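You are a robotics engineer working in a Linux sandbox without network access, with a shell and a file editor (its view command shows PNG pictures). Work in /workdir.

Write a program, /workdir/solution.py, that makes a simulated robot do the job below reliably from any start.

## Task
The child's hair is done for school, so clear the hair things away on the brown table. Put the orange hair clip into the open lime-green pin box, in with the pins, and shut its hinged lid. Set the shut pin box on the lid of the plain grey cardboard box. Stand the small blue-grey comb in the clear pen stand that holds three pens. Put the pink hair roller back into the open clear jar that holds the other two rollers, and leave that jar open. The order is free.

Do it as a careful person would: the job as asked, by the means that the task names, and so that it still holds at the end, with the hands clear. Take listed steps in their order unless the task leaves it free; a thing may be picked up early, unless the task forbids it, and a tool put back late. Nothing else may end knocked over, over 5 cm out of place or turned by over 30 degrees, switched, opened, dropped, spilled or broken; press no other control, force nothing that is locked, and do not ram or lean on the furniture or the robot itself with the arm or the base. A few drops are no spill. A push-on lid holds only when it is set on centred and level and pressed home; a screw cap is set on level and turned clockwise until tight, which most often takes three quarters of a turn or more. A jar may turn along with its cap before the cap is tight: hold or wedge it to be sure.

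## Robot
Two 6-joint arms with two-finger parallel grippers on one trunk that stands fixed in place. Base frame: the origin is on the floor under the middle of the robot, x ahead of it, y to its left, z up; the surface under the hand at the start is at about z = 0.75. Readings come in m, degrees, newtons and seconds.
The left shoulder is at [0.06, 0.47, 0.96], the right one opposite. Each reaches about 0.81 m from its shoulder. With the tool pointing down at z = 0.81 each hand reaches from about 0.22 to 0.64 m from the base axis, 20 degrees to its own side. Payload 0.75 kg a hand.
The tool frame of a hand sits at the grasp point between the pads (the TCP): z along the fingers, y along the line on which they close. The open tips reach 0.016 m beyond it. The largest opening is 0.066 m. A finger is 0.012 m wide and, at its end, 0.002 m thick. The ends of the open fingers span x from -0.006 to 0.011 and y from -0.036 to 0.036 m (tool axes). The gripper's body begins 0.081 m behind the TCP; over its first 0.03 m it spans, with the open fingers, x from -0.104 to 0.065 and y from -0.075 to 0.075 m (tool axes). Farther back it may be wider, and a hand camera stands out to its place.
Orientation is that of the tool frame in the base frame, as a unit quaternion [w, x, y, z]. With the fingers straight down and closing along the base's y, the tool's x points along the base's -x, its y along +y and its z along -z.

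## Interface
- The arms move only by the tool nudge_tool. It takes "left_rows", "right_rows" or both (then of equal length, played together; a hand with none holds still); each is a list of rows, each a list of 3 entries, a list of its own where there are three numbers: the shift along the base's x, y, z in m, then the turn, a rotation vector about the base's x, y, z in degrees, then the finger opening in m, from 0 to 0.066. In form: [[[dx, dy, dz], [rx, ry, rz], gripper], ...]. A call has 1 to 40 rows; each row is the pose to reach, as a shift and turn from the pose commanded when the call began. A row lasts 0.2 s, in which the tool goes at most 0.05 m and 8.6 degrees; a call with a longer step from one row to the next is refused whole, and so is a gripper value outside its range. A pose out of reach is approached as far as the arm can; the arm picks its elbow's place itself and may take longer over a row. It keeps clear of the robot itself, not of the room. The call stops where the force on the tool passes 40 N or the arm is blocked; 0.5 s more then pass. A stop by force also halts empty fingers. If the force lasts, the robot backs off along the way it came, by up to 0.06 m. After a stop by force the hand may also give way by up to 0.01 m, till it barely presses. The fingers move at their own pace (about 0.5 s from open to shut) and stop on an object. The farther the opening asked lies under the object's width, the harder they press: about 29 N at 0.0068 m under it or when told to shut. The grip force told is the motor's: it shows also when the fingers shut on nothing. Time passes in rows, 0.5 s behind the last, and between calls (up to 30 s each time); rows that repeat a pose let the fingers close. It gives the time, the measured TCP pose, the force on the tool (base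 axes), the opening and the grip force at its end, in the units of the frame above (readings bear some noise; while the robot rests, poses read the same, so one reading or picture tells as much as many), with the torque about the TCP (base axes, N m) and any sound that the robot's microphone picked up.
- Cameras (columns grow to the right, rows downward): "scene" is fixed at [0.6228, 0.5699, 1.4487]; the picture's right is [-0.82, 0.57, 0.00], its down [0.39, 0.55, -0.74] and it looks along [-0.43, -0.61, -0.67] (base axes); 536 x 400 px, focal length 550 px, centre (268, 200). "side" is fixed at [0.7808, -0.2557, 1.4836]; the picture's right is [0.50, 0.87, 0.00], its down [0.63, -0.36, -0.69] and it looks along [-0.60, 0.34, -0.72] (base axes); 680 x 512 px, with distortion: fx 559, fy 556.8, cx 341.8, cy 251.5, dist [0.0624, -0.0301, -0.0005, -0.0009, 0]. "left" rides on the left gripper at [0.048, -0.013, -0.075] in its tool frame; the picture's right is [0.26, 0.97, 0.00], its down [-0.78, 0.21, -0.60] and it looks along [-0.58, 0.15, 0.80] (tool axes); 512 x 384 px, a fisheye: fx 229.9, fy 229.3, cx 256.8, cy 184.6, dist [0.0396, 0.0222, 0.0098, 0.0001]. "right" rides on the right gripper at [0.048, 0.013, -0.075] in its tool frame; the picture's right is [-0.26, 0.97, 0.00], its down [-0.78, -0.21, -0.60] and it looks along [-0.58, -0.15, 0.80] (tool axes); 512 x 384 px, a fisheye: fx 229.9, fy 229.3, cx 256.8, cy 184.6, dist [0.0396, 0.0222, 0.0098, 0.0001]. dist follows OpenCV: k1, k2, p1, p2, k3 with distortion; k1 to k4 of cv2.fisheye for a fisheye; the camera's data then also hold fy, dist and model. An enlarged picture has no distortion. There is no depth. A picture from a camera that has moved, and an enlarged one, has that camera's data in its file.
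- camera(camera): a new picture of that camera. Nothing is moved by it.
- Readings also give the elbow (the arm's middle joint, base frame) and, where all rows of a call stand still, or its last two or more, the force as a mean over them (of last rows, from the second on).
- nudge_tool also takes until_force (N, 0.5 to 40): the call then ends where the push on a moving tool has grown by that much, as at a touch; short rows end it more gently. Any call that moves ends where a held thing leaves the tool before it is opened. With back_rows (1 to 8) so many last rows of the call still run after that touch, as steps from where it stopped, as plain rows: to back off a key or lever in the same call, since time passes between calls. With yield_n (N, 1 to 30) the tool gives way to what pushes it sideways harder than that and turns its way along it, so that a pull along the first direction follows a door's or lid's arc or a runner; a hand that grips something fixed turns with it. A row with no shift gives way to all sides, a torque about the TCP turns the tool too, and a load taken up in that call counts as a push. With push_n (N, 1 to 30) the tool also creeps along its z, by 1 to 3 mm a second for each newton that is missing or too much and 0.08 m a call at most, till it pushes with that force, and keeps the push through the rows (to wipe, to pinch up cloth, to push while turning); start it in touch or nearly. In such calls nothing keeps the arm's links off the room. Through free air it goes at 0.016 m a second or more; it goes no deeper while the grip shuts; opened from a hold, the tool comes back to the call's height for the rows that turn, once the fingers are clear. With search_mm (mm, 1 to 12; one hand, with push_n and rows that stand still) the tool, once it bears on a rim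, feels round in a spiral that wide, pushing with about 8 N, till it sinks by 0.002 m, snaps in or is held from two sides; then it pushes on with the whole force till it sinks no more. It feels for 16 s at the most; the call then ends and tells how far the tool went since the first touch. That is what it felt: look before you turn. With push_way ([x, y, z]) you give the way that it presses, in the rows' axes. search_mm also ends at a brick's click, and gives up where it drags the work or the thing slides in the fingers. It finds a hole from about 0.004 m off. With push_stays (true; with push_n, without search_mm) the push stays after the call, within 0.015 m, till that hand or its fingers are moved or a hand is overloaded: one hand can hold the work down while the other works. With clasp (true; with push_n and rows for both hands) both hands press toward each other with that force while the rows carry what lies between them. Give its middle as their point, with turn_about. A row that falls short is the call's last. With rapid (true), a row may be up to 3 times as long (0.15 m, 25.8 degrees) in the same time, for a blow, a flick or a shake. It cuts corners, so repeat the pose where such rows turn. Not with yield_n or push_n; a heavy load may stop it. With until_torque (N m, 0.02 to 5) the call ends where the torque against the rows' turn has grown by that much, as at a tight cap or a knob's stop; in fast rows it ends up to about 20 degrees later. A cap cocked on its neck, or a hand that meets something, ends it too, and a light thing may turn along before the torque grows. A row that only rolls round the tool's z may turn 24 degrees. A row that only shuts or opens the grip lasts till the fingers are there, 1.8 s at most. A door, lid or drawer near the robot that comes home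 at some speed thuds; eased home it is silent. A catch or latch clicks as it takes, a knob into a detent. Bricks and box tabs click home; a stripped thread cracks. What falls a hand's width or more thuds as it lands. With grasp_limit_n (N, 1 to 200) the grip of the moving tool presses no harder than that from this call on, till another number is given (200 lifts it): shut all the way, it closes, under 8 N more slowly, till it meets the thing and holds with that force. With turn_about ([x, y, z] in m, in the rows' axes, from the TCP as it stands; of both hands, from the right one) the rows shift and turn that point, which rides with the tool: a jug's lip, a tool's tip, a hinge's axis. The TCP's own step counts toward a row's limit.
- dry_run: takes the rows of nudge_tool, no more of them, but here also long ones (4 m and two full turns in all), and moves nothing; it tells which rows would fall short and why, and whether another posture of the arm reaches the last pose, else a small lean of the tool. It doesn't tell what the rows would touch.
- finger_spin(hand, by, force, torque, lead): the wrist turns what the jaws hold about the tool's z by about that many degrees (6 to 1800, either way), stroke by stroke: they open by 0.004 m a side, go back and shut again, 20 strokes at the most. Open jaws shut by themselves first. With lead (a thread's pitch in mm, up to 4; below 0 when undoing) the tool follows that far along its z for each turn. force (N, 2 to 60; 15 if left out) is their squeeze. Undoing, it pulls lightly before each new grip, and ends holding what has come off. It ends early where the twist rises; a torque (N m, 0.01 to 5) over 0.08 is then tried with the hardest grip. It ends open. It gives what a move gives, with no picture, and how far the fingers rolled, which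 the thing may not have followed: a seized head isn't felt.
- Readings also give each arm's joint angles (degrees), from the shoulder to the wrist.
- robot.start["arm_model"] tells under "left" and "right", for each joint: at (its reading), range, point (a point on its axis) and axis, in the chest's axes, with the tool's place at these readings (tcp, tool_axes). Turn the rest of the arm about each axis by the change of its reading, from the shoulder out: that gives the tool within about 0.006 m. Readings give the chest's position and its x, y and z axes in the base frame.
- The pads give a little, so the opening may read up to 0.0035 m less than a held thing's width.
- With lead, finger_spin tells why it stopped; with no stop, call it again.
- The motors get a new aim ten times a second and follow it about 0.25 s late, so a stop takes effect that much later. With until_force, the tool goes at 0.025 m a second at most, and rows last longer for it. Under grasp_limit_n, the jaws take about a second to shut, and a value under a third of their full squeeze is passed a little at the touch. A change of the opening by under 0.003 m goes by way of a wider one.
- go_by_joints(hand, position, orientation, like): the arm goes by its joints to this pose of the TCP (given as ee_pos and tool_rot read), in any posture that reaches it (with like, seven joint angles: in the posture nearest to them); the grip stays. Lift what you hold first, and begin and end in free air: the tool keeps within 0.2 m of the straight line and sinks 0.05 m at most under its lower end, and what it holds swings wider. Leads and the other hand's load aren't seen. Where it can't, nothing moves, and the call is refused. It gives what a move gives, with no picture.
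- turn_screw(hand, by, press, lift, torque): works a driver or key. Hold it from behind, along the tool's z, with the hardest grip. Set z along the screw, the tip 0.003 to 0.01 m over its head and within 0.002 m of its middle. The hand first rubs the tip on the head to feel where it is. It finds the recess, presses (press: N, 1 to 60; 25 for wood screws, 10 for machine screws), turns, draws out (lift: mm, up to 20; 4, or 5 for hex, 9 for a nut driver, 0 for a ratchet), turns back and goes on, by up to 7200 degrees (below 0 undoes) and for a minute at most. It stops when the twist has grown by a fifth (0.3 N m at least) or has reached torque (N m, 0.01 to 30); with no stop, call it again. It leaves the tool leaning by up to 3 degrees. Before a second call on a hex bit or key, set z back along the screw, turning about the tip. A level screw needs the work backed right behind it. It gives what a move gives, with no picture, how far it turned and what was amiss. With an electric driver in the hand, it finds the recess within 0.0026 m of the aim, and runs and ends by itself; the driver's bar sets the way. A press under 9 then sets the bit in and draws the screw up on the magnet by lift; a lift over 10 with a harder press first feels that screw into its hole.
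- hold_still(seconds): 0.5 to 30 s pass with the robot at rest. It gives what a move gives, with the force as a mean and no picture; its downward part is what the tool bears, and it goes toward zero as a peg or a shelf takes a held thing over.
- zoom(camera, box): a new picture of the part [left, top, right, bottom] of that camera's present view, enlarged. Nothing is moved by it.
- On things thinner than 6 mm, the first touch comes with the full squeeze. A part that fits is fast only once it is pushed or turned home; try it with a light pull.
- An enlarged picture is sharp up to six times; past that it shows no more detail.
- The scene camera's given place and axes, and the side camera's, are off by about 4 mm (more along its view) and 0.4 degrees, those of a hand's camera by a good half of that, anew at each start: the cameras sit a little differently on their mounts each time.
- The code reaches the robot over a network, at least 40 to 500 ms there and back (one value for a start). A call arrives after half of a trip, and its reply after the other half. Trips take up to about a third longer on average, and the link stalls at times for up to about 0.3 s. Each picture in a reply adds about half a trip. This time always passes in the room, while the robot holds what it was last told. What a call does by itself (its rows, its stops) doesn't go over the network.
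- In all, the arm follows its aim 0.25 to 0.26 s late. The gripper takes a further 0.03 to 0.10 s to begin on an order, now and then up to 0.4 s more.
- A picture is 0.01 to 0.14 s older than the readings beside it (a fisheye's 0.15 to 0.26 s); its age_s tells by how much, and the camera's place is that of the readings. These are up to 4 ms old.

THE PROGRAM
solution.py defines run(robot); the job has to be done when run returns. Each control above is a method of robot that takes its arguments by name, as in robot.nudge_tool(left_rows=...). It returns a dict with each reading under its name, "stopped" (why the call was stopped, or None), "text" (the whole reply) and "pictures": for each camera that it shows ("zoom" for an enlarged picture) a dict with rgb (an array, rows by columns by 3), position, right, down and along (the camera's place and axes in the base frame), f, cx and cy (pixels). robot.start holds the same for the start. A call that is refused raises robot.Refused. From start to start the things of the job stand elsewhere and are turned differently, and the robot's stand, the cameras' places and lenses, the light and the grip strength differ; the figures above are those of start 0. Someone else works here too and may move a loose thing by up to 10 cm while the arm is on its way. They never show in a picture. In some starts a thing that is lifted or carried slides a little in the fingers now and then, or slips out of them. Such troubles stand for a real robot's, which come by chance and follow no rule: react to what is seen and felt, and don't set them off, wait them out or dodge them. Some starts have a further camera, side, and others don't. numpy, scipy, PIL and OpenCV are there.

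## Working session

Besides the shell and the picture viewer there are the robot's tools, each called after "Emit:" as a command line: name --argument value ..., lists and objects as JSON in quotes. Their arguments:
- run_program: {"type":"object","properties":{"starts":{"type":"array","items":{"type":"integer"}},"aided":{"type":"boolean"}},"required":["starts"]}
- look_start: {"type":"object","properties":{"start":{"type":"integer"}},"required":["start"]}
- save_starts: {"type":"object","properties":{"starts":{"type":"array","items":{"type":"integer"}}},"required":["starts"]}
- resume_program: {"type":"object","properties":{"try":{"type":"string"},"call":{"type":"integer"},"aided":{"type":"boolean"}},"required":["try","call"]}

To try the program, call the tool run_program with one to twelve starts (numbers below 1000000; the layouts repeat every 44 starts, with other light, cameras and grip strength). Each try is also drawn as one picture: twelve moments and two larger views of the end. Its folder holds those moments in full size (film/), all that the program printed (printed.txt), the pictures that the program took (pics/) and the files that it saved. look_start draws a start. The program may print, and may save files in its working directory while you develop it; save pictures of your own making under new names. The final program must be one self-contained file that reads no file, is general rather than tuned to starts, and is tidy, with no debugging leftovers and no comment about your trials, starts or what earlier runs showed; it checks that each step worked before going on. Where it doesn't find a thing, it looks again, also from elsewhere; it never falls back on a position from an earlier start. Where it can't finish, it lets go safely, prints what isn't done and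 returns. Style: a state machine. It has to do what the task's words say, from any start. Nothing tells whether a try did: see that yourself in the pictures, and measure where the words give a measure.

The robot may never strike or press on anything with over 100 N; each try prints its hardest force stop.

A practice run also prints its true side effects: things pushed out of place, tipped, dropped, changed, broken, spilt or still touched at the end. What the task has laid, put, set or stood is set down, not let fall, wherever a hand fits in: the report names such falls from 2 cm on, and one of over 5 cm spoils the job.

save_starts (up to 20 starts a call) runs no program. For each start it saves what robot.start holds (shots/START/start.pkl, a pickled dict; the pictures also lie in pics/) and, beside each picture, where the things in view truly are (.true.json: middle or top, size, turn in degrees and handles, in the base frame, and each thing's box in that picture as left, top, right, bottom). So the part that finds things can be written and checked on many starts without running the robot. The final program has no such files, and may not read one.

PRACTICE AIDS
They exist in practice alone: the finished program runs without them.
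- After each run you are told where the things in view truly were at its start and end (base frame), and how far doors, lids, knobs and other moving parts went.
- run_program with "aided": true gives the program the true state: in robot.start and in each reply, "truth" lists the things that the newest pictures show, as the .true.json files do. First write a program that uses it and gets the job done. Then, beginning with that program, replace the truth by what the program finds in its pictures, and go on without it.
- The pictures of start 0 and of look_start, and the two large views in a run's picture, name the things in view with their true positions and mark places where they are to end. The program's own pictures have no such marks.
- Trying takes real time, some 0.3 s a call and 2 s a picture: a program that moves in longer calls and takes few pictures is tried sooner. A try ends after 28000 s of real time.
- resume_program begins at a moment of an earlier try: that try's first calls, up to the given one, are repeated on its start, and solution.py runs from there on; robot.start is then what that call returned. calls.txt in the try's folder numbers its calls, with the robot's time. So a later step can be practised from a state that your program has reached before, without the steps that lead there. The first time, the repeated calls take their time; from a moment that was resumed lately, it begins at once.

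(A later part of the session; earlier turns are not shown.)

```bash
cd /workdir; ls -la . src dev runs; cat src/10_base.py
```

```text
.:
total 64
drwxr-xr-x  9 agent agent  4096 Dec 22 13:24 .
drwxr-xr-x 22 root  root   4096 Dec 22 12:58 ..
drwxr-xr-x  3 agent agent  4096 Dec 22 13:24 dev
drwxr-xr-x  2 agent agent  4096 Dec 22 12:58 pics
drwxr-xr-x  9 agent agent  4096 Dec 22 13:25 runs
drwxr-xr-x 62 agent agent  4096 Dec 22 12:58 shots
-rw-r--r--  1 agent agent 27312 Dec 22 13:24 solution.py
drwxr-xr-x  2 agent agent  4096 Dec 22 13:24 src
drwxr-xr-x  3 agent agent  4096 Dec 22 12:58 start0
drwxr-xr-x  2 agent agent  4096 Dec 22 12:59 v

dev:
total 12272
drwxr-xr-x 3 agent agent     4096 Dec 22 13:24 .
drwxr-xr-x 9 agent agent     4096 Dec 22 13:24 ..
drwxr-xr-x 2 agent agent     4096 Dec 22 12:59 __pycache__
-rw-r--r-- 1 agent agent      403 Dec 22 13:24 build.py
-rw-r--r-- 1 agent agent     2130 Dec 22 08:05 cam.py
-rw-r--r-- 1 agent agent    22994 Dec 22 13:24 core.py
-rw-r--r-- 1 agent agent     2190 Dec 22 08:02 ex.py
-rw-r--r-- 1 agent agent     1102 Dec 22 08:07 kin.py
-rw-r--r-- 1 agent agent     5389 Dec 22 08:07 loc.py
-rw-r--r-- 1 agent agent 12473453 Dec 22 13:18 loc006.pkl
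-rw-r--r-- 1 agent agent     1019 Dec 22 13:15 prof.py
-rw-r--r-- 1 agent agent     1389 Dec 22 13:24 rec.py
-rw-r--r-- 1 agent agent      973 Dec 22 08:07 t1.py
-rw-r--r-- 1 agent agent     1844 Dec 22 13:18 t2.py
-rw-r--r-- 1 agent agent     1135 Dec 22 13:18 t3.py
-rw-r--r-- 1 agent agent      804 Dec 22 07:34 util.py
-rw-r--r-- 1 agent agent     2925 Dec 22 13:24 x_collect.py

runs:
total 36
drwxr-xr-x 9 agent agent 4096 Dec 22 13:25 .
drwxr-xr-x 9 agent agent 4096 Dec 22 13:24 ..
drwxr-xr-x 2 agent agent 4096 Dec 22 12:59 004_start2
drwxr-xr-x 2 agent agent 4096 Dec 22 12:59 005_start2
drwxr-xr-x 2 agent agent 4096 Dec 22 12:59 006_start2
drwxr-xr-x 2 agent agent 4096 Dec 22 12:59 007_start2
drwxr-xr-x 2 agent agent 4096 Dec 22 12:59 008_start2
drwxr-xr-x 4 agent agent 4096 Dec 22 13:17 009_start2
drwxr-xr-x 4 agent agent 4096 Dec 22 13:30 010_start1

src:
total 36
drwxr-xr-x 2 agent agent  4096 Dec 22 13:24 .
drwxr-xr-x 9 agent agent  4096 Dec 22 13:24 ..
-rw-r--r-- 1 agent agent  2953 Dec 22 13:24 10_base.py
-rw-r--r-- 1 agent agent 10534 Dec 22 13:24 20_view.py
-rw-r--r-- 1 agent agent  9509 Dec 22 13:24 30_arm.py
import copy
from collections import namedtuple

import cv2
import numpy as np
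from scipy.spatial.transform import Rotation

TABLE = 0.75
UP = np.array([0.0, 0.0, 1.0])
DOWNWARD = np.diag([-1.0, 1.0, -1.0])
RAD = np.pi / 180


class Trouble(Exception):
    """A step did not work out; the state machine decides what to try next."""


# ---------------------------------------------------------------- geometry

def turn(axis, angle):
    """Rotation matrices about coordinate axis 0, 1 or 2, for any array of angles."""
    angle = np.asarray(angle, float)
    i, j = (axis + 1) % 3, (axis + 2) % 3
    R = np.zeros(angle.shape + (3, 3))
    R[..., axis, axis] = 1
    R[..., i, i] = R[..., j, j] = np.cos(angle)
    R[..., j, i] = np.sin(angle)
    R[..., i, j] = -R[..., j, i]
    return R


def from_rotvec(v):
    return Rotation.from_rotvec(v).as_matrix()


def to_rotvec(R):
    return Rotation.from_matrix(R).as_rotvec()


def wrap(angle):
    return (angle + np.pi) % (2 * np.pi) - np.pi


def norm(v):
    return np.linalg.norm(v, axis=-1)


def unit(v):
    return v / (norm(v)[..., None] + 1e-12)


def blur(image, sigma):
    return cv2.GaussianBlur(image, (0, 0), sigma)


def grid(*axes):
    """Every combination of the given values, one a row."""
    return np.stack(np.meshgrid(*axes, indexing="ij"), -1).reshape(-1, len(axes)).astype(float)


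class Pose:
    """A rigid transform, or an array of them."""

    def __init__(self, p=(0, 0, 0), R=np.eye(3)):
        p, R = np.asarray(p, float), np.asarray(R, float)
        shape = np.broadcast_shapes(p.shape[:-1], R.shape[:-2])
        self.p, self.R = np.broadcast_to(p, shape + (3,)), np.broadcast_to(R, shape + (3, 3))

    def __matmul__(self, other):
        return Pose(self.p + (self.R @ other.p[..., None])[..., 0], self.R @ other.R)

    def __getitem__(self, index):
        return Pose(self.p[index], self.R[index])

    def __len__(self):
        return len(self.p)

    def inv(self):
        R = self.R.swapaxes(-1, -2)
        return Pose(-(R @ self.p[..., None])[..., 0], R)

    def apply(self, points):
        return points @ self.R.swapaxes(-1, -2) + self.p[..., None, :]

    def shifted(self, by):
        return Pose(self.p + by, self.R)

    def nudged(self, step):
        """Shifted by step[:3] and turned about its own origin by the rotation vector step[3:]."""
        return Pose(self.p + step[..., :3], from_rotvec(step[..., 3:]) @ self.R)

    def step_to(self, other):
        return np.concatenate([other.p - self.p, to_rotvec(other.R @ self.R.swapaxes(-1, -2))], -1)

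    @property
    def yaw(self):
        return np.arctan2(self.R[..., 1, 0], self.R[..., 0, 0])


def standing(x, y, yaw=0.0, z=TABLE):
    return Pose(np.stack(np.broadcast_arrays(x, y, z), -1), turn(2, yaw))


def kalman(x, P, H, innovation, noise):
    gain = P @ H.T @ np.linalg.inv(H @ P @ H.T + noise)
    P = P - gain @ H @ P
    return x + gain @ innovation, (P + P.T) / 2
```

```bash
cd /workdir; cat src/20_view.py; cat src/30_arm.py
```

```text
# ---------------------------------------------------------------- pictures

class View:
    """A picture with its lens and its camera's pose."""

    def __init__(self, picture):
        self.rgb = picture["rgb"]
        u, _, vt = np.linalg.svd(np.array([picture[k] for k in ("right", "down", "along")], float).T)
        self.pose = Pose(picture["position"], u @ vt)
        self.f = np.array([picture["f"], picture.get("fy", picture["f"])], float)
        self.c = np.array([picture["cx"], picture["cy"]], float) - 0.5
        self.lens = picture.get("model")
        self.k = np.array(picture.get("dist", ()), float)
        self.hidden = np.zeros(self.rgb.shape[:2], bool)
        self.wood = None

    def at(self, pose):
        view = copy.copy(self)
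        view.pose = pose
        return view

    def pixels(self, X):
        """Pixels of points given in the camera's frame."""
        if self.lens == "fisheye":
            r = np.hypot(X[..., 0], X[..., 1]) + 1e-12
            t = np.minimum(np.arctan2(r, X[..., 2]), 1.6)
            u = X[..., :2] * (t * np.polyval(np.r_[self.k[::-1], 1], t * t) / r)[..., None]
        else:
            u = X[..., :2] / np.maximum(X[..., 2:], 1e-4)
            if self.lens:
                k1, k2, p1, p2, k3 = self.k
                x, y = np.clip(u[..., 0], -1.2, 1.2), np.clip(u[..., 1], -1.2, 1.2)
                r2 = x * x + y * y
                g = 1 + r2 * (k1 + r2 * (k2 + r2 * k3))
                u = np.stack([x * g + 2 * p1 * x * y + p2 * (r2 + 2 * x * x),
                              y * g + p1 * (r2 + 2 * y * y) + 2 * p2 * x * y], -1)
        return u * self.f + self.c

    def project(self, points):
        return self.pixels((points - self.pose.p) @ self.pose.R)

    def sample(self, image, points):
        """The image's values where a 2-d array of world points is seen, zero outside it."""
        px = np.clip(self.project(points), -1e4, 1e4).astype(np.float32)
        return cv2.remap(image, px[..., 0], px[..., 1], cv2.INTER_LINEAR)

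    def find_wood(self):
        """The table's typical colour in this picture, against which all colours are judged."""
        spots = grid(np.arange(0.25, 0.7, 0.006), np.arange(-0.3, 0.4, 0.006), [TABLE]).reshape(75, -1, 3)
        r, g, b = (c := self.sample(self.rgb, spots).reshape(-1, 3).astype(np.float32)).T
        brown = (r > 1.12 * g) & (g > 0.95 * b) & (g < 1.5 * b) & (r > 45) & (r < 1.9 * g)
        self.wood = np.median(c[brown], 0) if brown.sum() > 50 else np.float32([125, 90, 78])

    def tones(self, smooth=0.6):
        """Log brightness, red over green and green over blue, each relative to the table's."""
        if self.wood is None:
            self.find_wood()
        L = np.log((blur(self.rgb.astype(np.float32), smooth) + 1) / self.wood)
        return L.mean(-1), L[..., 0] - L[..., 1], L[..., 1] - L[..., 2]

    def bare(self):
        """Pixels that look like the bare table."""
        light, rg, gb = self.tones()
        redness = np.log(self.wood[0] / self.wood[1])
        return ((light > -0.55) & (light < 0.45) & (rg > -0.6 * redness) & (rg < 0.22) & (np.abs(gb) < 0.15)
                & ~self.hidden)


class TableMap:
    """A top view of the table's wood grain; matching a picture to it tells where its camera truly is."""

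    ORIGIN = np.array([0.1, -0.55])
    SHAPE = (850, 1200)
    CELL = 0.001

    def __init__(self):
        self.total = np.zeros(self.SHAPE, np.float32)
        self.weight = np.zeros(self.SHAPE, np.float32)
        self.grain = np.zeros(self.SHAPE, np.float32)
        self.random = np.random.default_rng(0)

    def _window(self, view):
        height = view.pose.p[2] - TABLE
        middle = view.pose.p[:2] + view.pose.R[:2, 2] * height
        reach = min(0.1 + 1.2 * height, 0.3 + 0.15 * height)
        low, high = (np.clip((middle + s * reach - self.ORIGIN) / self.CELL, lo, np.array(self.SHAPE) - 60 + lo)
                     .astype(int) // 2 * 2 for s, lo in ((-1, 0), (1, 60)))
        return slice(low[0], high[0]), slice(low[1], high[1])

    @staticmethod
    def _texture(view):
        bare = cv2.erode(view.bare().astype(np.uint8), np.ones((3, 3), np.uint8), borderValue=0)
        grey = np.log(view.rgb.astype(np.float32) @ np.float32([0.4, 0.45, 0.15]) + 5)
        return np.dstack([grey, bare.astype(np.float32)])

    def _flatten(self, view, texture, window):
        """The picture's grain on the map's cells: band-passed, of even contrast, with its weight."""
        xs, ys = (self.ORIGIN[i] + self.CELL * np.arange(window[i].start, window[i].stop) for i in (0, 1))
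        points = grid(xs, ys, [TABLE]).reshape(len(xs), len(ys), 3)
        grey, bare = view.sample(texture, points).transpose(2, 0, 1)
        footprint = ((points - view.pose.p) ** 2).sum(-1) / (view.pose.p[2] - TABLE) / view.f[0]
        mask = ((bare > 0.99) & (footprint < 0.004)).astype(np.float32)
        wide = blur(mask, 5)
        grain = blur(grey * mask, 1) / (blur(mask, 1) + 1e-4) - blur(grey * mask, 5) / (wide + 1e-4)
        mask *= wide > 0.5
        contrast = np.sqrt(blur(grain * grain * mask, 7.5) / (blur(mask, 7.5) + 1e-4) + 0.008 ** 2)
        weight = (mask / (1 + (footprint / 0.0018) ** 2)).astype(np.float32)
        return (np.clip(grain / contrast, -3, 3) * mask).astype(np.float32), weight, points

    def add(self, view):
        grain, weight, _ = self._flatten(view, self._texture(view), tuple(slice(0, n) for n in self.SHAPE))
        self.total += grain * weight
        self.weight += weight
        self.grain = self.total / (self.weight + 0.1)

    def _search(self, view, texture, spread):
        """The likeliest camera pose, from the match scores of many small patches."""
        window = self._window(view)
        grain, weight, points = (a[::2, ::2] for a in self._flatten(view, texture, window))
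        half, far = 10, 28
        padded = np.pad(self.grain[::2, ::2], far + half)
        scores, centres = [], []
        for i in range(half, grain.shape[0] - half, half + 2):
            for j in range(half, grain.shape[1] - half, half + 2):
                patch = np.s_[i - half:i + half + 1, j - half:j + half + 1]
                if (weight[patch] > 0).mean() < 0.5:
                    continue
                a, b, size = window[0].start // 2 + i, window[1].start // 2 + j, 2 * (far + half) + 1
                score = cv2.matchTemplate(padded[a:a + size, b:b + size], grain[patch] * weight[patch], cv2.TM_CCORR)
                score[[0, -1]] = score[:, [0, -1]] = 0
                scores.append(cv2.resize(score, None, fx=2, fy=2, interpolation=cv2.INTER_CUBIC))
                centres.append(points[i, j])
        if len(scores) < 8:
            return view.pose
        scores, centres = np.array(scores), np.float32(centres)
        rays = np.float32(centres - view.pose.p).T

        def rate(steps):
            d = np.float32(from_rotvec(steps[:, 3:])) @ rays
            eye = np.float32(view.pose.p + steps[:, :3])
            run = (TABLE - eye[:, 2:]) / np.minimum(d[:, 2], -1e-3)
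            u, v = (np.clip((eye[:, k:k + 1] + d[:, k] * run - centres[:, k]) / self.CELL + 2 * far + 1,
                            0, 4 * far + 1).astype(np.int32) for k in (0, 1))
            return scores[np.arange(len(scores)), u, v].sum(1)

        tries = 6 if np.trace(spread[3:, 3:]) > (1.5 * RAD) ** 2 else 1
        steps = self.random.multivariate_normal(np.zeros(6), spread, (tries, 5000))
        rating, steps = np.concatenate([rate(s) for s in steps]), steps.reshape(-1, 6)
        height = view.pose.p[2] - TABLE
        for keep, kids, scale in ((50 * tries, 20, 1), (25 * tries, 30, 0.7), (10 * tries, 50, 0.4), (10, 100, 0.2)):
            steps = steps[np.argsort(-rating)[:keep]]
            noise = self.random.normal(size=(keep, kids, 6)) * [0.002, 0.002, 0.003, 0.012, 0.012, 0.012] * scale
            noise[..., :2] += noise[..., [4, 3]] * [0.9 * height, -0.9 * height]
            noise[:, 0] = 0
            steps = steps[:, None] + noise
            rating = rate(steps.reshape(-1, 6)).reshape(keep, kids)
            steps, rating = steps[np.arange(keep), rating.argmax(1)], rating.max(1)
        return view.pose.nudged(steps[rating.argmax()])

    def _align(self, view, texture):
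        """Dense alignment; gives the pose, its covariance and how well the grain agrees."""
        window = self._window(view)
        known, trust = self.grain[window], self.weight[window] / (self.weight[window] + 0.3)
        for _ in range(6):
            grain, weight, points = self._flatten(view, texture, window)
            agree = blur(grain * known, 8) / np.sqrt(blur(grain * grain, 8) * blur(known * known, 8) + 1e-3)
            both = cv2.erode((weight * trust > 0).astype(np.uint8), np.ones((3, 3), np.uint8))
            w = weight * trust * both * np.clip(agree, 0, 1) ** 2
            use = w > 0.01
            use[1::2] = False
            if use.sum() < 1000:
                return view.pose, None, 0.0
            d, w = points[use] - view.pose.p, w[use][:, None]

            def slopes(image):
                gx, gy = (g[use] / self.CELL for g in np.gradient(image))
                g = np.stack([gx, gy, -(gx * d[:, 0] + gy * d[:, 1]) / d[:, 2]], -1)
                return np.hstack([g, np.cross(d, g)])

            A, B = slopes(known), slopes(grain)
            H = (A * w).T @ B
            H = (H + H.T) / 2
            if np.linalg.eigvalsh(H)[0] <= 0:
                return view.pose, None, 0.0
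            step = np.linalg.solve(H, ((A + B) / 2 * w).T @ (grain - known)[use])
            view = view.at(view.pose.nudged(step))
            if norm(step[:3]) < 2e-4 and norm(step[3:]) < 1e-3:
                break
        w = weight * (trust > 0.2)
        match = (grain * known * w).sum() / np.sqrt((grain * grain * w).sum() * (known * known * w).sum() + 1e-9)
        return view.pose, 4 * np.linalg.inv(H), match

    def locate(self, view, spread):
        """The camera's true pose and its covariance, or None where the grain doesn't match."""
        texture = self._texture(view)
        best = (None, None, 0.45)
        for widen in (1.5, 2.5, 4):
            floor = np.diag([0.001 ** 2] * 3 + [(0.3 * RAD) ** 2] * 3)
            found = self._align(view.at(self._search(view, texture, widen * (spread + floor))), texture)
            if found[2] > best[2]:
                best = found
            if best[2] > 0.6:
                break
        self.match = best[2]
        return None if best[0] is None else best[:2]


# ---------------------------------------------------------------- arms

FULLY_OPEN = 0.066
TIP = 0.016


class Arm:
    """One arm: its kinematics, what its joints' friction does, and how far its readings are off."""

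    def __init__(self, robot, name):
        self.robot, self.name = robot, name
        model = robot.start["arm_model"][name]
        point = np.array(model["point"])
        self.shoulder = point[1] + robot.start["chest position"]
        upper = point[3] - point[1]
        self.lengths = norm(upper), norm(point[5] - point[3]), norm(np.array(model["tcp"]) - point[5])
        self.crook = np.arctan2(norm(upper[:2]), upper[2]) - model["at"][1] * RAD
        self.limits = np.array(model["range"])[[0, 1, 3, 4, 5, 6]] * RAD
        self.read(robot.start)
        self.aim = self.reading
        self.asked = min(self.opening, FULLY_OPEN)
        self.mount = self.reading.inv() @ View(robot.start["pictures"][name]).pose

        # A joint comes to rest at its aim plus a bias, short by a dead band: [bias, band] for each.
        self.lag = np.array([[0, 0.2], [0, 1.1], [0.8, 0.5], [0, 0.4], [-0.4, 0.3], [0, 0.3]]) * RAD
        self.lag_cov = np.tile(np.diag([0.7, 0.2]) ** 2 * RAD ** 2, (6, 1, 1))

        # Joint offsets (6), the map's frame against the base (6), the camera's mount (6), sag (2).
        self.errors = np.zeros(20)
        self.error_cov = np.diag(np.r_[[3 * RAD] * 6, [0.006] * 3, [0.4 * RAD] * 3,
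                                       [0.0025] * 3, [0.25 * RAD] * 3, [1.5 * RAD] * 2] ** 2)
        tcp = self._slopes(lambda e: self.true_pose(self.q, e))[:3] * (np.arange(20) < 6)
        self.errors, self.error_cov = kalman(self.errors, self.error_cov, tcp, np.zeros(3), 0.006 ** 2 * np.eye(3))

    def read(self, reply):
        w, x, y, z = reply[self.name + "_tool_rot"]
        self.reading = Pose(reply[self.name + "_ee_pos"], Rotation.from_quat([x, y, z, w]).as_matrix())
        self.q = self.inverse(self.reading)
        self.opening = reply[self.name + "_opening"]

    # Kinematics, in the robot's own frame.

    def forward(self, q):
        swing = turn(2, q[..., 0])
        upper, fore = swing @ turn(1, q[..., 1] + self.crook), swing @ turn(1, q[..., 1] + q[..., 2])
        R = fore @ turn(2, q[..., 3]) @ turn(1, q[..., 4]) @ turn(2, q[..., 5])
        return Pose(self.shoulder + sum(n * M[..., 2] for n, M in zip(self.lengths, (upper, fore, R))), R)

    def inverse(self, pose):
        a, b, c = self.lengths
        wrist = pose.p - c * pose.R[..., 2] - self.shoulder
        bend = np.arccos(np.clip((norm(wrist) ** 2 - a * a - b * b) / (2 * a * b), -1, 1))
        lean = np.arctan2(norm(wrist[..., :2]), wrist[..., 2]) - np.arctan2(b * np.sin(bend), a + b * np.cos(bend))
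        swing = np.arctan2(wrist[..., 1], wrist[..., 0])
        W = (turn(2, swing) @ turn(1, lean + bend)).swapaxes(-1, -2) @ pose.R
        return np.stack([swing, lean - self.crook, bend + self.crook, np.arctan2(W[..., 1, 2], W[..., 0, 2]),
                         np.arccos(np.clip(W[..., 2, 2], -1, 1)), np.arctan2(W[..., 2, 1], -W[..., 2, 0])], -1)

    def slack(self, q):
        """How far the joints are from their limits, a straight elbow and a straight wrist; below 0 is out."""
        low = np.maximum(self.limits[:, 0] + 4 * RAD, np.array([-180, -180, 26, -180, 12, -180]) * RAD)
        high = self.limits[:, 1] - np.array([4, 2.5, 25, 4, 4, 4]) * RAD
        return np.minimum(q - low, high - q).min(-1)

    # The true pose, in the map's frame.

    def _offsets(self, q, errors):
        upper, fore = np.sin(q[..., 1] + self.crook), np.sin(q[..., 1] + q[..., 2])
        offsets = np.zeros(q.shape) + errors[:6]
        offsets[..., 1] += errors[18] * (upper + 0.6 * fore - 1)
        offsets[..., 2] += errors[19] * (fore - 0.9)
        return offsets

    @staticmethod
    def _map_frame(errors):
        middle = Pose([0.45, 0, TABLE])
        return middle.nudged(errors[6:12]) @ middle.inv()

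    def true_pose(self, q, errors=None):
        errors = self.errors if errors is None else errors
        return self._map_frame(errors) @ self.forward(q + self._offsets(q, errors))

    def joints_for(self, pose):
        q = self.inverse(self._map_frame(self.errors).inv() @ pose)
        return q - self._offsets(q, self.errors)

    @property
    def pose(self):
        return self.true_pose(self.q)

    def lens_pose(self, errors=None):
        """The camera's pose in the tool's frame."""
        return self.mount.nudged((self.errors if errors is None else errors)[12:18])

    def _camera(self, errors):
        return self.true_pose(self.q, errors) @ self.lens_pose(errors)

    def _slopes(self, pose_of):
        here = pose_of(self.errors)
        return np.array([here.step_to(pose_of(self.errors + e)) for e in 1e-5 * np.eye(20)]).T / 1e-5

    def locate(self, view, table):
        """Finds the true pose of this hand's picture on the map and learns the arm's errors from it."""
        H, expected = self._slopes(self._camera), self._camera(self.errors)
        found = table.locate(view.at(expected), H @ self.error_cov @ H.T)
        if found:
            for _ in range(2):
                H = self._slopes(self._camera)
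                noise = found[1] + np.diag([0.0002 ** 2] * 3 + [(0.06 * RAD) ** 2] * 3)
                before = self.errors if _ == 0 else before
                miss = self._camera(self.errors).step_to(found[0]) + H @ (self.errors - before)
                self.errors, cov = kalman(before, self.error_cov, H, miss, noise)
            self.error_cov = cov
        view.pose = self._camera(self.errors)
        return found is not None

    # Moving.

    def _send(self, aims, **options):
        """Plays the aims as rows, in as many calls as that takes; gives why it stopped, if it did."""
        poses = self.forward(np.array(aims))
        index = 0
        while index < len(poses):
            rows, last = [], np.zeros(6)
            while index < len(poses) and len(rows) < 36 and norm(last[3:]) < 110 * RAD:
                step = self.aim.step_to(poses[index])
                parts = int(max(norm(step[:3] - last[:3]) / 0.048, norm(step[3:] - last[3:]) / (8.2 * RAD))) + 1
                rows += list(np.linspace(last, step, parts + 1)[1:])
                last, index = step, index + 1
            rows = [[r[:3].tolist(), (r[3:] / RAD).tolist(), self.asked] for r in rows]
            reply = self.robot.nudge_tool(**{self.name + "_rows": rows}, **options)
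            self.read(reply)
            self.aim = poses[index - 1]
            if reply["stopped"]:
                self.aim = self.forward(self.q - self.lag[:, 0])
                self.lag_cov[:, 0, 0] += (0.7 * RAD) ** 2
                return reply["stopped"]
        return None

    def follow(self, path, touching=False):
        """Runs through joint positions, aiming past each by the dead band, then eases off to rest there."""
        start = self.q
        way, aims, last = np.zeros(6), [], start
        for q in path:
            moves = np.abs(q - last) > 0.02 * RAD
            way, last = np.where(moves, np.sign(q - last), way), np.where(moves, q, last)
            aims.append(q - self.lag[:, 0] + way * self.lag[:, 1])
        edge = aims[-1]
        stopped = self._send(aims + [edge, edge, path[-1] - self.lag[:, 0]])
        travel = np.abs(self.q - start)
        self.error_cov[range(6), range(6)] += (0.12 * RAD) ** 2 * np.minimum(travel / (15 * RAD), 3)
        self.error_cov[range(6, 9), range(6, 9)] += 0.0004 ** 2 * min(travel.max() / (15 * RAD), 3)
        if stopped:
            raise Trouble(f"the {self.name} arm stopped: {stopped}")
        if not touching:
            self._learn_lag(edge, way, travel)

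    def _learn_lag(self, edge, way, travel):
        for j in range(6):
            self.lag_cov[j] += np.diag([0.2, 0.04]) ** 2 * RAD ** 2 * min(0.03 + travel.max() / (15 * RAD), 3)
            H = np.array([[1, -way[j]]])
            miss = self.q[j] - edge[j] - H @ self.lag[j]
            if way[j]:
                self.lag[j], self.lag_cov[j] = kalman(self.lag[j], self.lag_cov[j], H, miss, (0.08 * RAD) ** 2)
        self.lag[:, 1] = np.clip(self.lag[:, 1], 0.05 * RAD, 2 * RAD)

    def line_to(self, goal, speed=0.012):
        """The joint positions along a straight line; speed is in metres a row."""
        step = self.pose.step_to(goal)
        count = int(max(norm(step[:3]) / speed, norm(step[3:]) / (5 * RAD))) + 1
        return self.joints_for(self.pose.nudged(np.linspace(0, 1, count + 1)[1:, None] * step))

    def move(self, goal, speed=0.012, within=None, touching=False):
        """Goes straight to the goal; with within, corrects until it is that near."""
        path = self.line_to(goal, speed)
        if self.slack(path).min() < min(-2 * RAD, self.slack(self.q) - RAD):
            raise Trouble(f"the {self.name} arm can't reach along that line")
        self.follow(path, touching)
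        for _ in range(4 if within else 0):
            miss = self.pose.step_to(goal)
            if norm(miss[:3]) + 0.04 * norm(miss[3:]) < within:
                break
            self.follow([self.joints_for(goal)])

    def grip(self, opening):
        """Sets the fingers and waits for them; gives the opening that they reach."""
        self.asked = float(np.clip(opening, 0, FULLY_OPEN))
        reply = self.robot.nudge_tool(**{self.name + "_rows": [[[0, 0, 0], [0, 0, 0], self.asked]] * 4})
        self.read(reply)
        return self.opening
```

```bash
cd /workdir; cat dev/build.py dev/rec.py dev/x_collect.py dev/util.py; cat runs/010_start1/out.txt | head -150
```

```text
import glob,sys
# usage: build.py [extra dev files...]   -> /workdir/solution.py ; with no extras gives the clean program
parts=[open(f).read() for f in sorted(glob.glob('/workdir/src/[0-9]*.py'))]
core=''.join(parts).rstrip()+'\n'
open('/workdir/dev/core.py','w').write(core)
extra=''.join('\n\n'+open('/workdir/dev/'+f).read() for f in sys.argv[1:])
open('/workdir/solution.py','w').write(core+extra)
# development only: records every call, keeps prints out of the tool's reply
import pickle as _pk, time as _time, traceback as _tb, builtins as _bi
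_OUT=open('out.txt','w')
def print(*a,**k): _bi.print(*a,**k,file=_OUT); _OUT.flush()
np.set_printoptions(suppress=True,precision=1,linewidth=200)
LOG=[]
def _pack(r):
    r=dict(r); r['pictures']={c:{**p,'rgb':cv2.imencode('.png',p['rgb'])[1]} for c,p in (r.get('pictures') or {}).items()}
    return r
class Rec:
    def __init__(s,robot): s._r=robot; s.start=robot.start; s.Refused=robot.Refused; s.n=0; s.truth=robot.start.get('truth'); LOG.append(('start',{},_pack(robot.start)))
    def __getattr__(s,name):
        def call(**k):
            r=getattr(s._r,name)(**k); s.n+=1; LOG.append((name,k,_pack(r))); s.truth=r.get('truth') or s.truth
            if r.get('stopped'): print('   !! stopped',s.n,r['stopped'])
            for key in r:
                if 'sound' in key or 'hear' in key: print('   ~~',s.n,key,r[key])
            return r
        return call
def note(tag,**k): LOG.append(('note',tag,copy.deepcopy(k)))
_inner=run
def run(robot):
    t0=_time.time()
    try: _inner(Rec(robot))
    except BaseException: print(_tb.format_exc()); raise
    finally:
        print('real %.0f s, cpu %.0f s, calls %d'%(_time.time()-t0,_time.process_time(),sum(l[0]!='note' for l in LOG)))
        _pk.dump(LOG,open('log.pkl','wb'))
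def aim_at(arm,X,height,tilts=(0,10,20,30,40,50),yaw=0):
    for t in tilts:
        az=np.arctan2(*(X[:2]-arm.shoulder[:2])[::-1])
        R=turn(2,az)@turn(1,-t*RAD)@turn(2,yaw)@DOWNWARD
        P=Pose(X-R[:,2]*height,R)
        if arm.slack(arm.joints_for(P))>2*RAD: return P
def goto(arm,P):
    q=arm.joints_for(P); n=int(max(np.abs(q-arm.q).max()/(5*RAD),1))+1
    arm.follow(np.linspace(arm.q,q,n+1)[1:])
    e=arm.pose.step_to(P); k=0; errs=[norm(e[:3])*1000]
    while norm(e[:3])+0.04*norm(e[3:])>0.0007 and k<4:
        arm.follow([arm.joints_for(P)]); e=arm.pose.step_to(P); k+=1; errs.append(norm(e[:3])*1000)
    print('  goto',arm.name,np.array(errs),'lag',arm.lag[:,0]/RAD,arm.lag[:,1]/RAD)
def run(robot):
    arms={h:Arm(robot,h) for h in('left','right')}
    table=TableMap(); T={}
    for t in robot.start['truth']:
        if t['name']=='hair roller' and t['foot_top_z'][0]>0.752: continue
        T[t['name']]=np.array(t['centre'])
    park={h:Pose([0.28,0.47*s,1.05],DOWNWARD) for h,s in(('left',1),('right',-1))}
    for h in arms: goto(arms[h],park[h])
    table.add(View(robot.start['pictures']['scene']))
    v=View(robot.camera(camera='scene')['pictures']['scene']); table.add(v); note('view',name='scene',pose=(v.pose.p,v.pose.R))
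    if 'side' in robot.start['pictures']:
        v=View(robot.camera(camera='side')['pictures']['side'])
        f=table.locate(v,np.diag([0.007**2]*3+[(0.6*RAD)**2]*3)); print('side',table.match,f and v.pose.step_to(f[0])*[1e3,1e3,1e3,57,57,57])
        if f: v.pose=f[0]; table.add(v); note('view',name='side',pose=(v.pose.p,v.pose.R))
    def look(a,name,add=False):
        v=View(robot.camera(camera=a.name)['pictures'][a.name]); before=a.pose; t0=_time.time()
        ok=a.locate(v,table); d=before.step_to(a.pose)
        print('look',a.name,name,ok,'%.2f'%table.match,d[:3]*1000,d[3:]/RAD,'%.1fs'%(_time.time()-t0))
        note('view',name=name,hand=a.name,pose=(v.pose.p,v.pose.R),tool=(a.pose.p,a.pose.R),ok=ok)
        if ok and add: table.add(v)
    for h,s,things in (('right',-1,('pin box','orange hair clip','hair roller')),('left',1,('fine comb','roller jar','pen stand','gift box lid'))):
        a=arms[h]
        for x,y in ((0.27,0.16),(0.42,0.22)):
            goto(a,Pose([x,s*y,1.0],DOWNWARD)); look(a,'survey',True)
        for n in things:
            X=T[n].copy(); X[2]={'pin box':0.77,'hair roller':0.81,'roller jar':0.84,'pen stand':0.85}.get(n,X[2])
            P=aim_at(a,X,0.16); 
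            if P is None: continue
            goto(a,P); 
            if n in('pen stand','roller jar'):
                look(a,n)
                for yw in (-70,70): goto(a,aim_at(a,X,0.085,yaw=yw*RAD)); look(a,n)
            else:
                goto(a,aim_at(a,X,0.11)); look(a,n)
            goto(a,P)
        print(h,'errors',a.errors[:6]/RAD,a.errors[6:9]*1e3,a.errors[9:12]/RAD,a.errors[12:15]*1e3,a.errors[18:]/RAD)
        goto(a,park[h])
import pickle, json, glob, os, numpy as np, cv2
def load(s):
    return pickle.load(open(f'/workdir/shots/{s}/start.pkl','rb'))
def truth(s):
    th={}
    for f in sorted(glob.glob(f'/workdir/shots/{s}/pics/*.true.json')):
        for t in json.load(open(f))['things']:
            k=(t['name'],tuple(t['centre']))
            th.setdefault(k,t)
    return list(th.values())
def sheet(ims,cols,name,labels=None):
    h=max(i.shape[0] for i in ims); w=max(i.shape[1] for i in ims)
    rows=(len(ims)+cols-1)//cols
    S=np.zeros((rows*h,cols*w,3),np.uint8)
    for k,i in enumerate(ims):
        y,x=(k//cols)*h,(k%cols)*w
        S[y:y+i.shape[0],x:x+i.shape[1]]=i
        if labels: cv2.putText(S,str(labels[k]),(x+4,y+16),cv2.FONT_HERSHEY_SIMPLEX,0.55,(255,255,0),2)
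    cv2.imwrite(name,S[...,::-1])
  goto left [13.2  2.5  3.6  1.2  1.2] lag [ 1.2 -0.1 -1.3 -1.1  1.5  1.2] [0.1 0.8 0.4 0.3 0.2 0.2]
  goto right [7.2 2.3 1.  0.9 1.4] lag [-0.9 -0.1 -0.2  0.9  0.8 -0.9] [0.1 0.7 0.6 0.2 0.2 0.3]
side 0.50782555 [-10.3   0.4  -0.6   0.1  -0.3  -0.5]
  goto right [3.8 0.4] lag [ 0.  -0.3  0.1  0.   0.2 -0. ] [0.1 0.8 0.7 0.1 0.2 0.1]
look right survey True 0.57 [-0.8 -1.   1.1] [-2.9 -3.4  1.1] 1.4s
  goto right [3.4 0.7 2.6 4.5 2.6] lag [-0.2 -0.2  0.6  0.3 -0.2 -0.2] [0.1 0.8 0.4 0.1 0.2 0.2]
look right survey True 0.73 [-1.4 -0.8  0.7] [ 0.1 -0.3 -0.1] 0.3s
  goto right [5.1 6.5 4.4 4.  1.9] lag [-0.4  1.   0.5  1.   0.1 -0.8] [0.1 1.  0.3 0.1 0.1 0.1]
  goto right [7.1 0.8 1.2 0.6] lag [-0.4  0.4  1.   1.1 -0.2 -0.8] [0.1 1.2 0.4 0.1 0.1 0.1]
look right pin box True 0.80 [-1.  -4.5 -2.9] [-0.1 -0.  -0.2] 0.3s
  goto right [6.2 3.9 6.1 2.2 1.1] lag [-0.4  0.9  0.8  1.1 -0.1 -1. ] [0.1 1.3 0.2 0.1 0.1 0.1]
  goto right [5.4 1.2 0.5 0.3] lag [-0.4  0.6  0.7  0.9  0.1 -0.5] [0.1 1.3 0.2 0.1 0.1 0.1]
  goto right [1.3 2.  0.9 1.1 2.2] lag [-0.3  0.3  1.1  0.9 -0.2 -0.3] [0.1 1.3 0.2 0.1 0.2 0.1]
look right orange hair clip True 0.76 [ 0.4  0.9 -1.7] [ 0. -0.  0.] 0.2s
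  goto right [1.9 2.2 0.8 0.8 1.3] lag [-0.4  0.5  0.8  0.9 -0.  -0.5] [0.1 1.2 0.2 0.1 0.1 0.1]
  goto right [5.5 2.2 0.8 1.6 1. ] lag [-0.3  1.   1.1  0.9 -0.3 -0.5] [0.1 1.2 0.2 0.1 0.1 0.1]
  goto right [5.3 0.1] lag [-0.3  0.6  1.   0.8 -0.2 -0.5] [0.1 1.2 0.2 0.1 0.1 0.1]
look right hair roller True 0.76 [-0.3 -0.1  0.4] [ 0. -0.  0.] 0.3s
  goto right [5.5 1.5 3.6 4.8 0.9] lag [-0.3  0.8  0.8  0.9 -0.  -0.3] [0.1 1.4 0.2 0.1 0.2 0.1]
right errors [ 1.4 -0.1  0.7 -4.2 -0.3  0.9] [-3.9  1.2  0. ] [-0.2 -0.2 -0.3] [-0.4  1.7 -3.1] [-0.2  0. ]
  goto right [14.8  5.4  0.8  1.5  1.5] lag [-1.1  0.1 -0.6  0.8  0.8 -1.1] [0.1 0.9 0.4 0.1 0.2 0.1]
  goto left [6.4 1.4 1.1 0.7 0.9] lag [-0.1 -0.2 -0.1 -0.   0.3 -0.1] [0.1 0.9 0.5 0.3 0.1 0.1]
look left survey True 0.73 [ 1.   0.7 -3.3] [ 3.  -3.7 -3. ] 0.5s
  goto left [3.4 0.9 0.8 1.2 1. ] lag [ 0.  -0.2  0.2 -0.5  0.3 -0.1] [0.2 0.9 0.6 0.2 0.1 0.2]
look left survey True 0.77 [-0.7  0.3  0.7] [ 0.1 -0.1  0. ] 0.4s
  goto left [3.1 3.2 2.9 4.7 1.1] lag [ 0.5  0.5  0.3 -1.1  0.3  0.6] [0.2 1.1 0.4 0.2 0.1 0.2]
  goto left [2.7 1.9 1.6 1.1 0.3] lag [ 0.5 -0.1  0.9 -1.2  0.1  0.7] [0.2 1.1 0.4 0.2 0.1 0.2]
look left fine comb True 0.61 [-0.1  1.1 -2.3] [0.4 0.2 0.1] 0.2s
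  goto left [0.9 2.9 2.  1.9 1.5] lag [ 0.5  0.1  0.7 -1.   0.2  0.7] [0.1 1.1 0.4 0.1 0.1 0.2]
  goto left [2.6 3.4 2.  1.2 1.4] lag [ 0.6  1.2 -0.6 -1.3  0.7  0.5] [0.1 1.3 0.6 0.1 0.1 0.2]
look left roller jar True 0.73 [-0.6 -0.4 -0.4] [-0.  -0.1 -0. ] 0.5s
  goto left [2.5 1.  3.4 1.8 1.6] lag [ 0.5  2.  -2.2 -1.1  3.4  0.6] [0.2 1.3 0.7 0.1 0.1 0.1]
look left roller jar True 0.69 [0.7 0.2 0.2] [ 0.   0.1 -0. ] 0.3s
  goto left [1.2 4.5 1.3 1.  0.8] lag [-0.2 -0.2  1.5  0.4 -0.8 -0.3] [0.1 1.3 0.6 0.1 0.1 0.1]
look left roller jar True 0.67 [-0.5  0.4 -0.3] [-0.1 -0.1  0.1] 0.3s
  goto left [3.2 2.1 0.9 1.1 2.9] lag [ 0.4  1.1 -0.6 -1.2  0.8  0.3] [0.1 1.5 0.4 0.1 0.1 0.1]
  goto left [5.3 3.5 0.8 1.  1.1] lag [ 0.4  0.6 -0.5 -1.1  0.7  0.3] [0.1 1.2 0.4 0.1 0.1 0.2]
look left pen stand True 0.76 [ 0.4 -0.4 -0.5] [ 0.1  0.1 -0.1] 0.3s
  goto left [2.6 1.  1.  1.3 0.7] lag [ 0.5  1.3 -1.7 -1.1  2.8  0.6] [0.1 1.2 0.3 0.1 0.1 0.2]
look left pen stand True 0.72 [-0.  -0.2  0.1] [ 0.   0.  -0.1] 0.4s
  goto left [7.7 4.6 1.9 2.1 3. ] lag [-0.2  0.4  0.6  0.3  0.  -0.3] [0.2 1.2 0.5 0.1 0.2 0.1]
look left pen stand True 0.79 [ 0.1 -0.   0.1] [-0.1 -0.1  0.1] 0.4s
  goto left [6.4 1.2 0.8 0.9 0.5] lag [ 0.4  0.5 -0.6 -1.1  1.   0.2] [0.1 1.3 0.5 0.1 0.1 0.2]
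  goto left [5.6 2.  1.2 3.6 2.3] lag [ 0.4  0.5  0.2 -1.2  0.7  0.7] [0.1 1.3 0.7 0.1 0.1 0.1]
  goto left [1.2 0.8 3.1 4.4 3.4] lag [ 0.4  0.5  1.  -1.3 -0.   0.8] [0.1 1.5 0.8 0.1 0.1 0.1]
look left gift box lid True 0.79 [-0.6 -0.2  0.2] [0. 0. 0.] 0.2s
  goto left [2.  1.5 2.2 1.3 1. ] lag [ 0.4  0.6  0.7 -1.3  0.3  0.8] [0.1 1.5 0.7 0.1 0.2 0.1]
left errors [-1.9 -0.1  0.4  4.8  0.2  0.2] [-1.6 -1.6 -3.6] [ 0.3 -0.1  0.1] [ 0.5 -0.5 -0.5] [-0.  0.]
  goto left [14.8  4.7  5.7  2.6  2.2] lag [ 1.2 -0.4 -1.  -1.1  1.5  1.1] [0.1 1.  0.5 0.1 0.1 0.1]
real 304 s, cpu 11 s, calls 167
```

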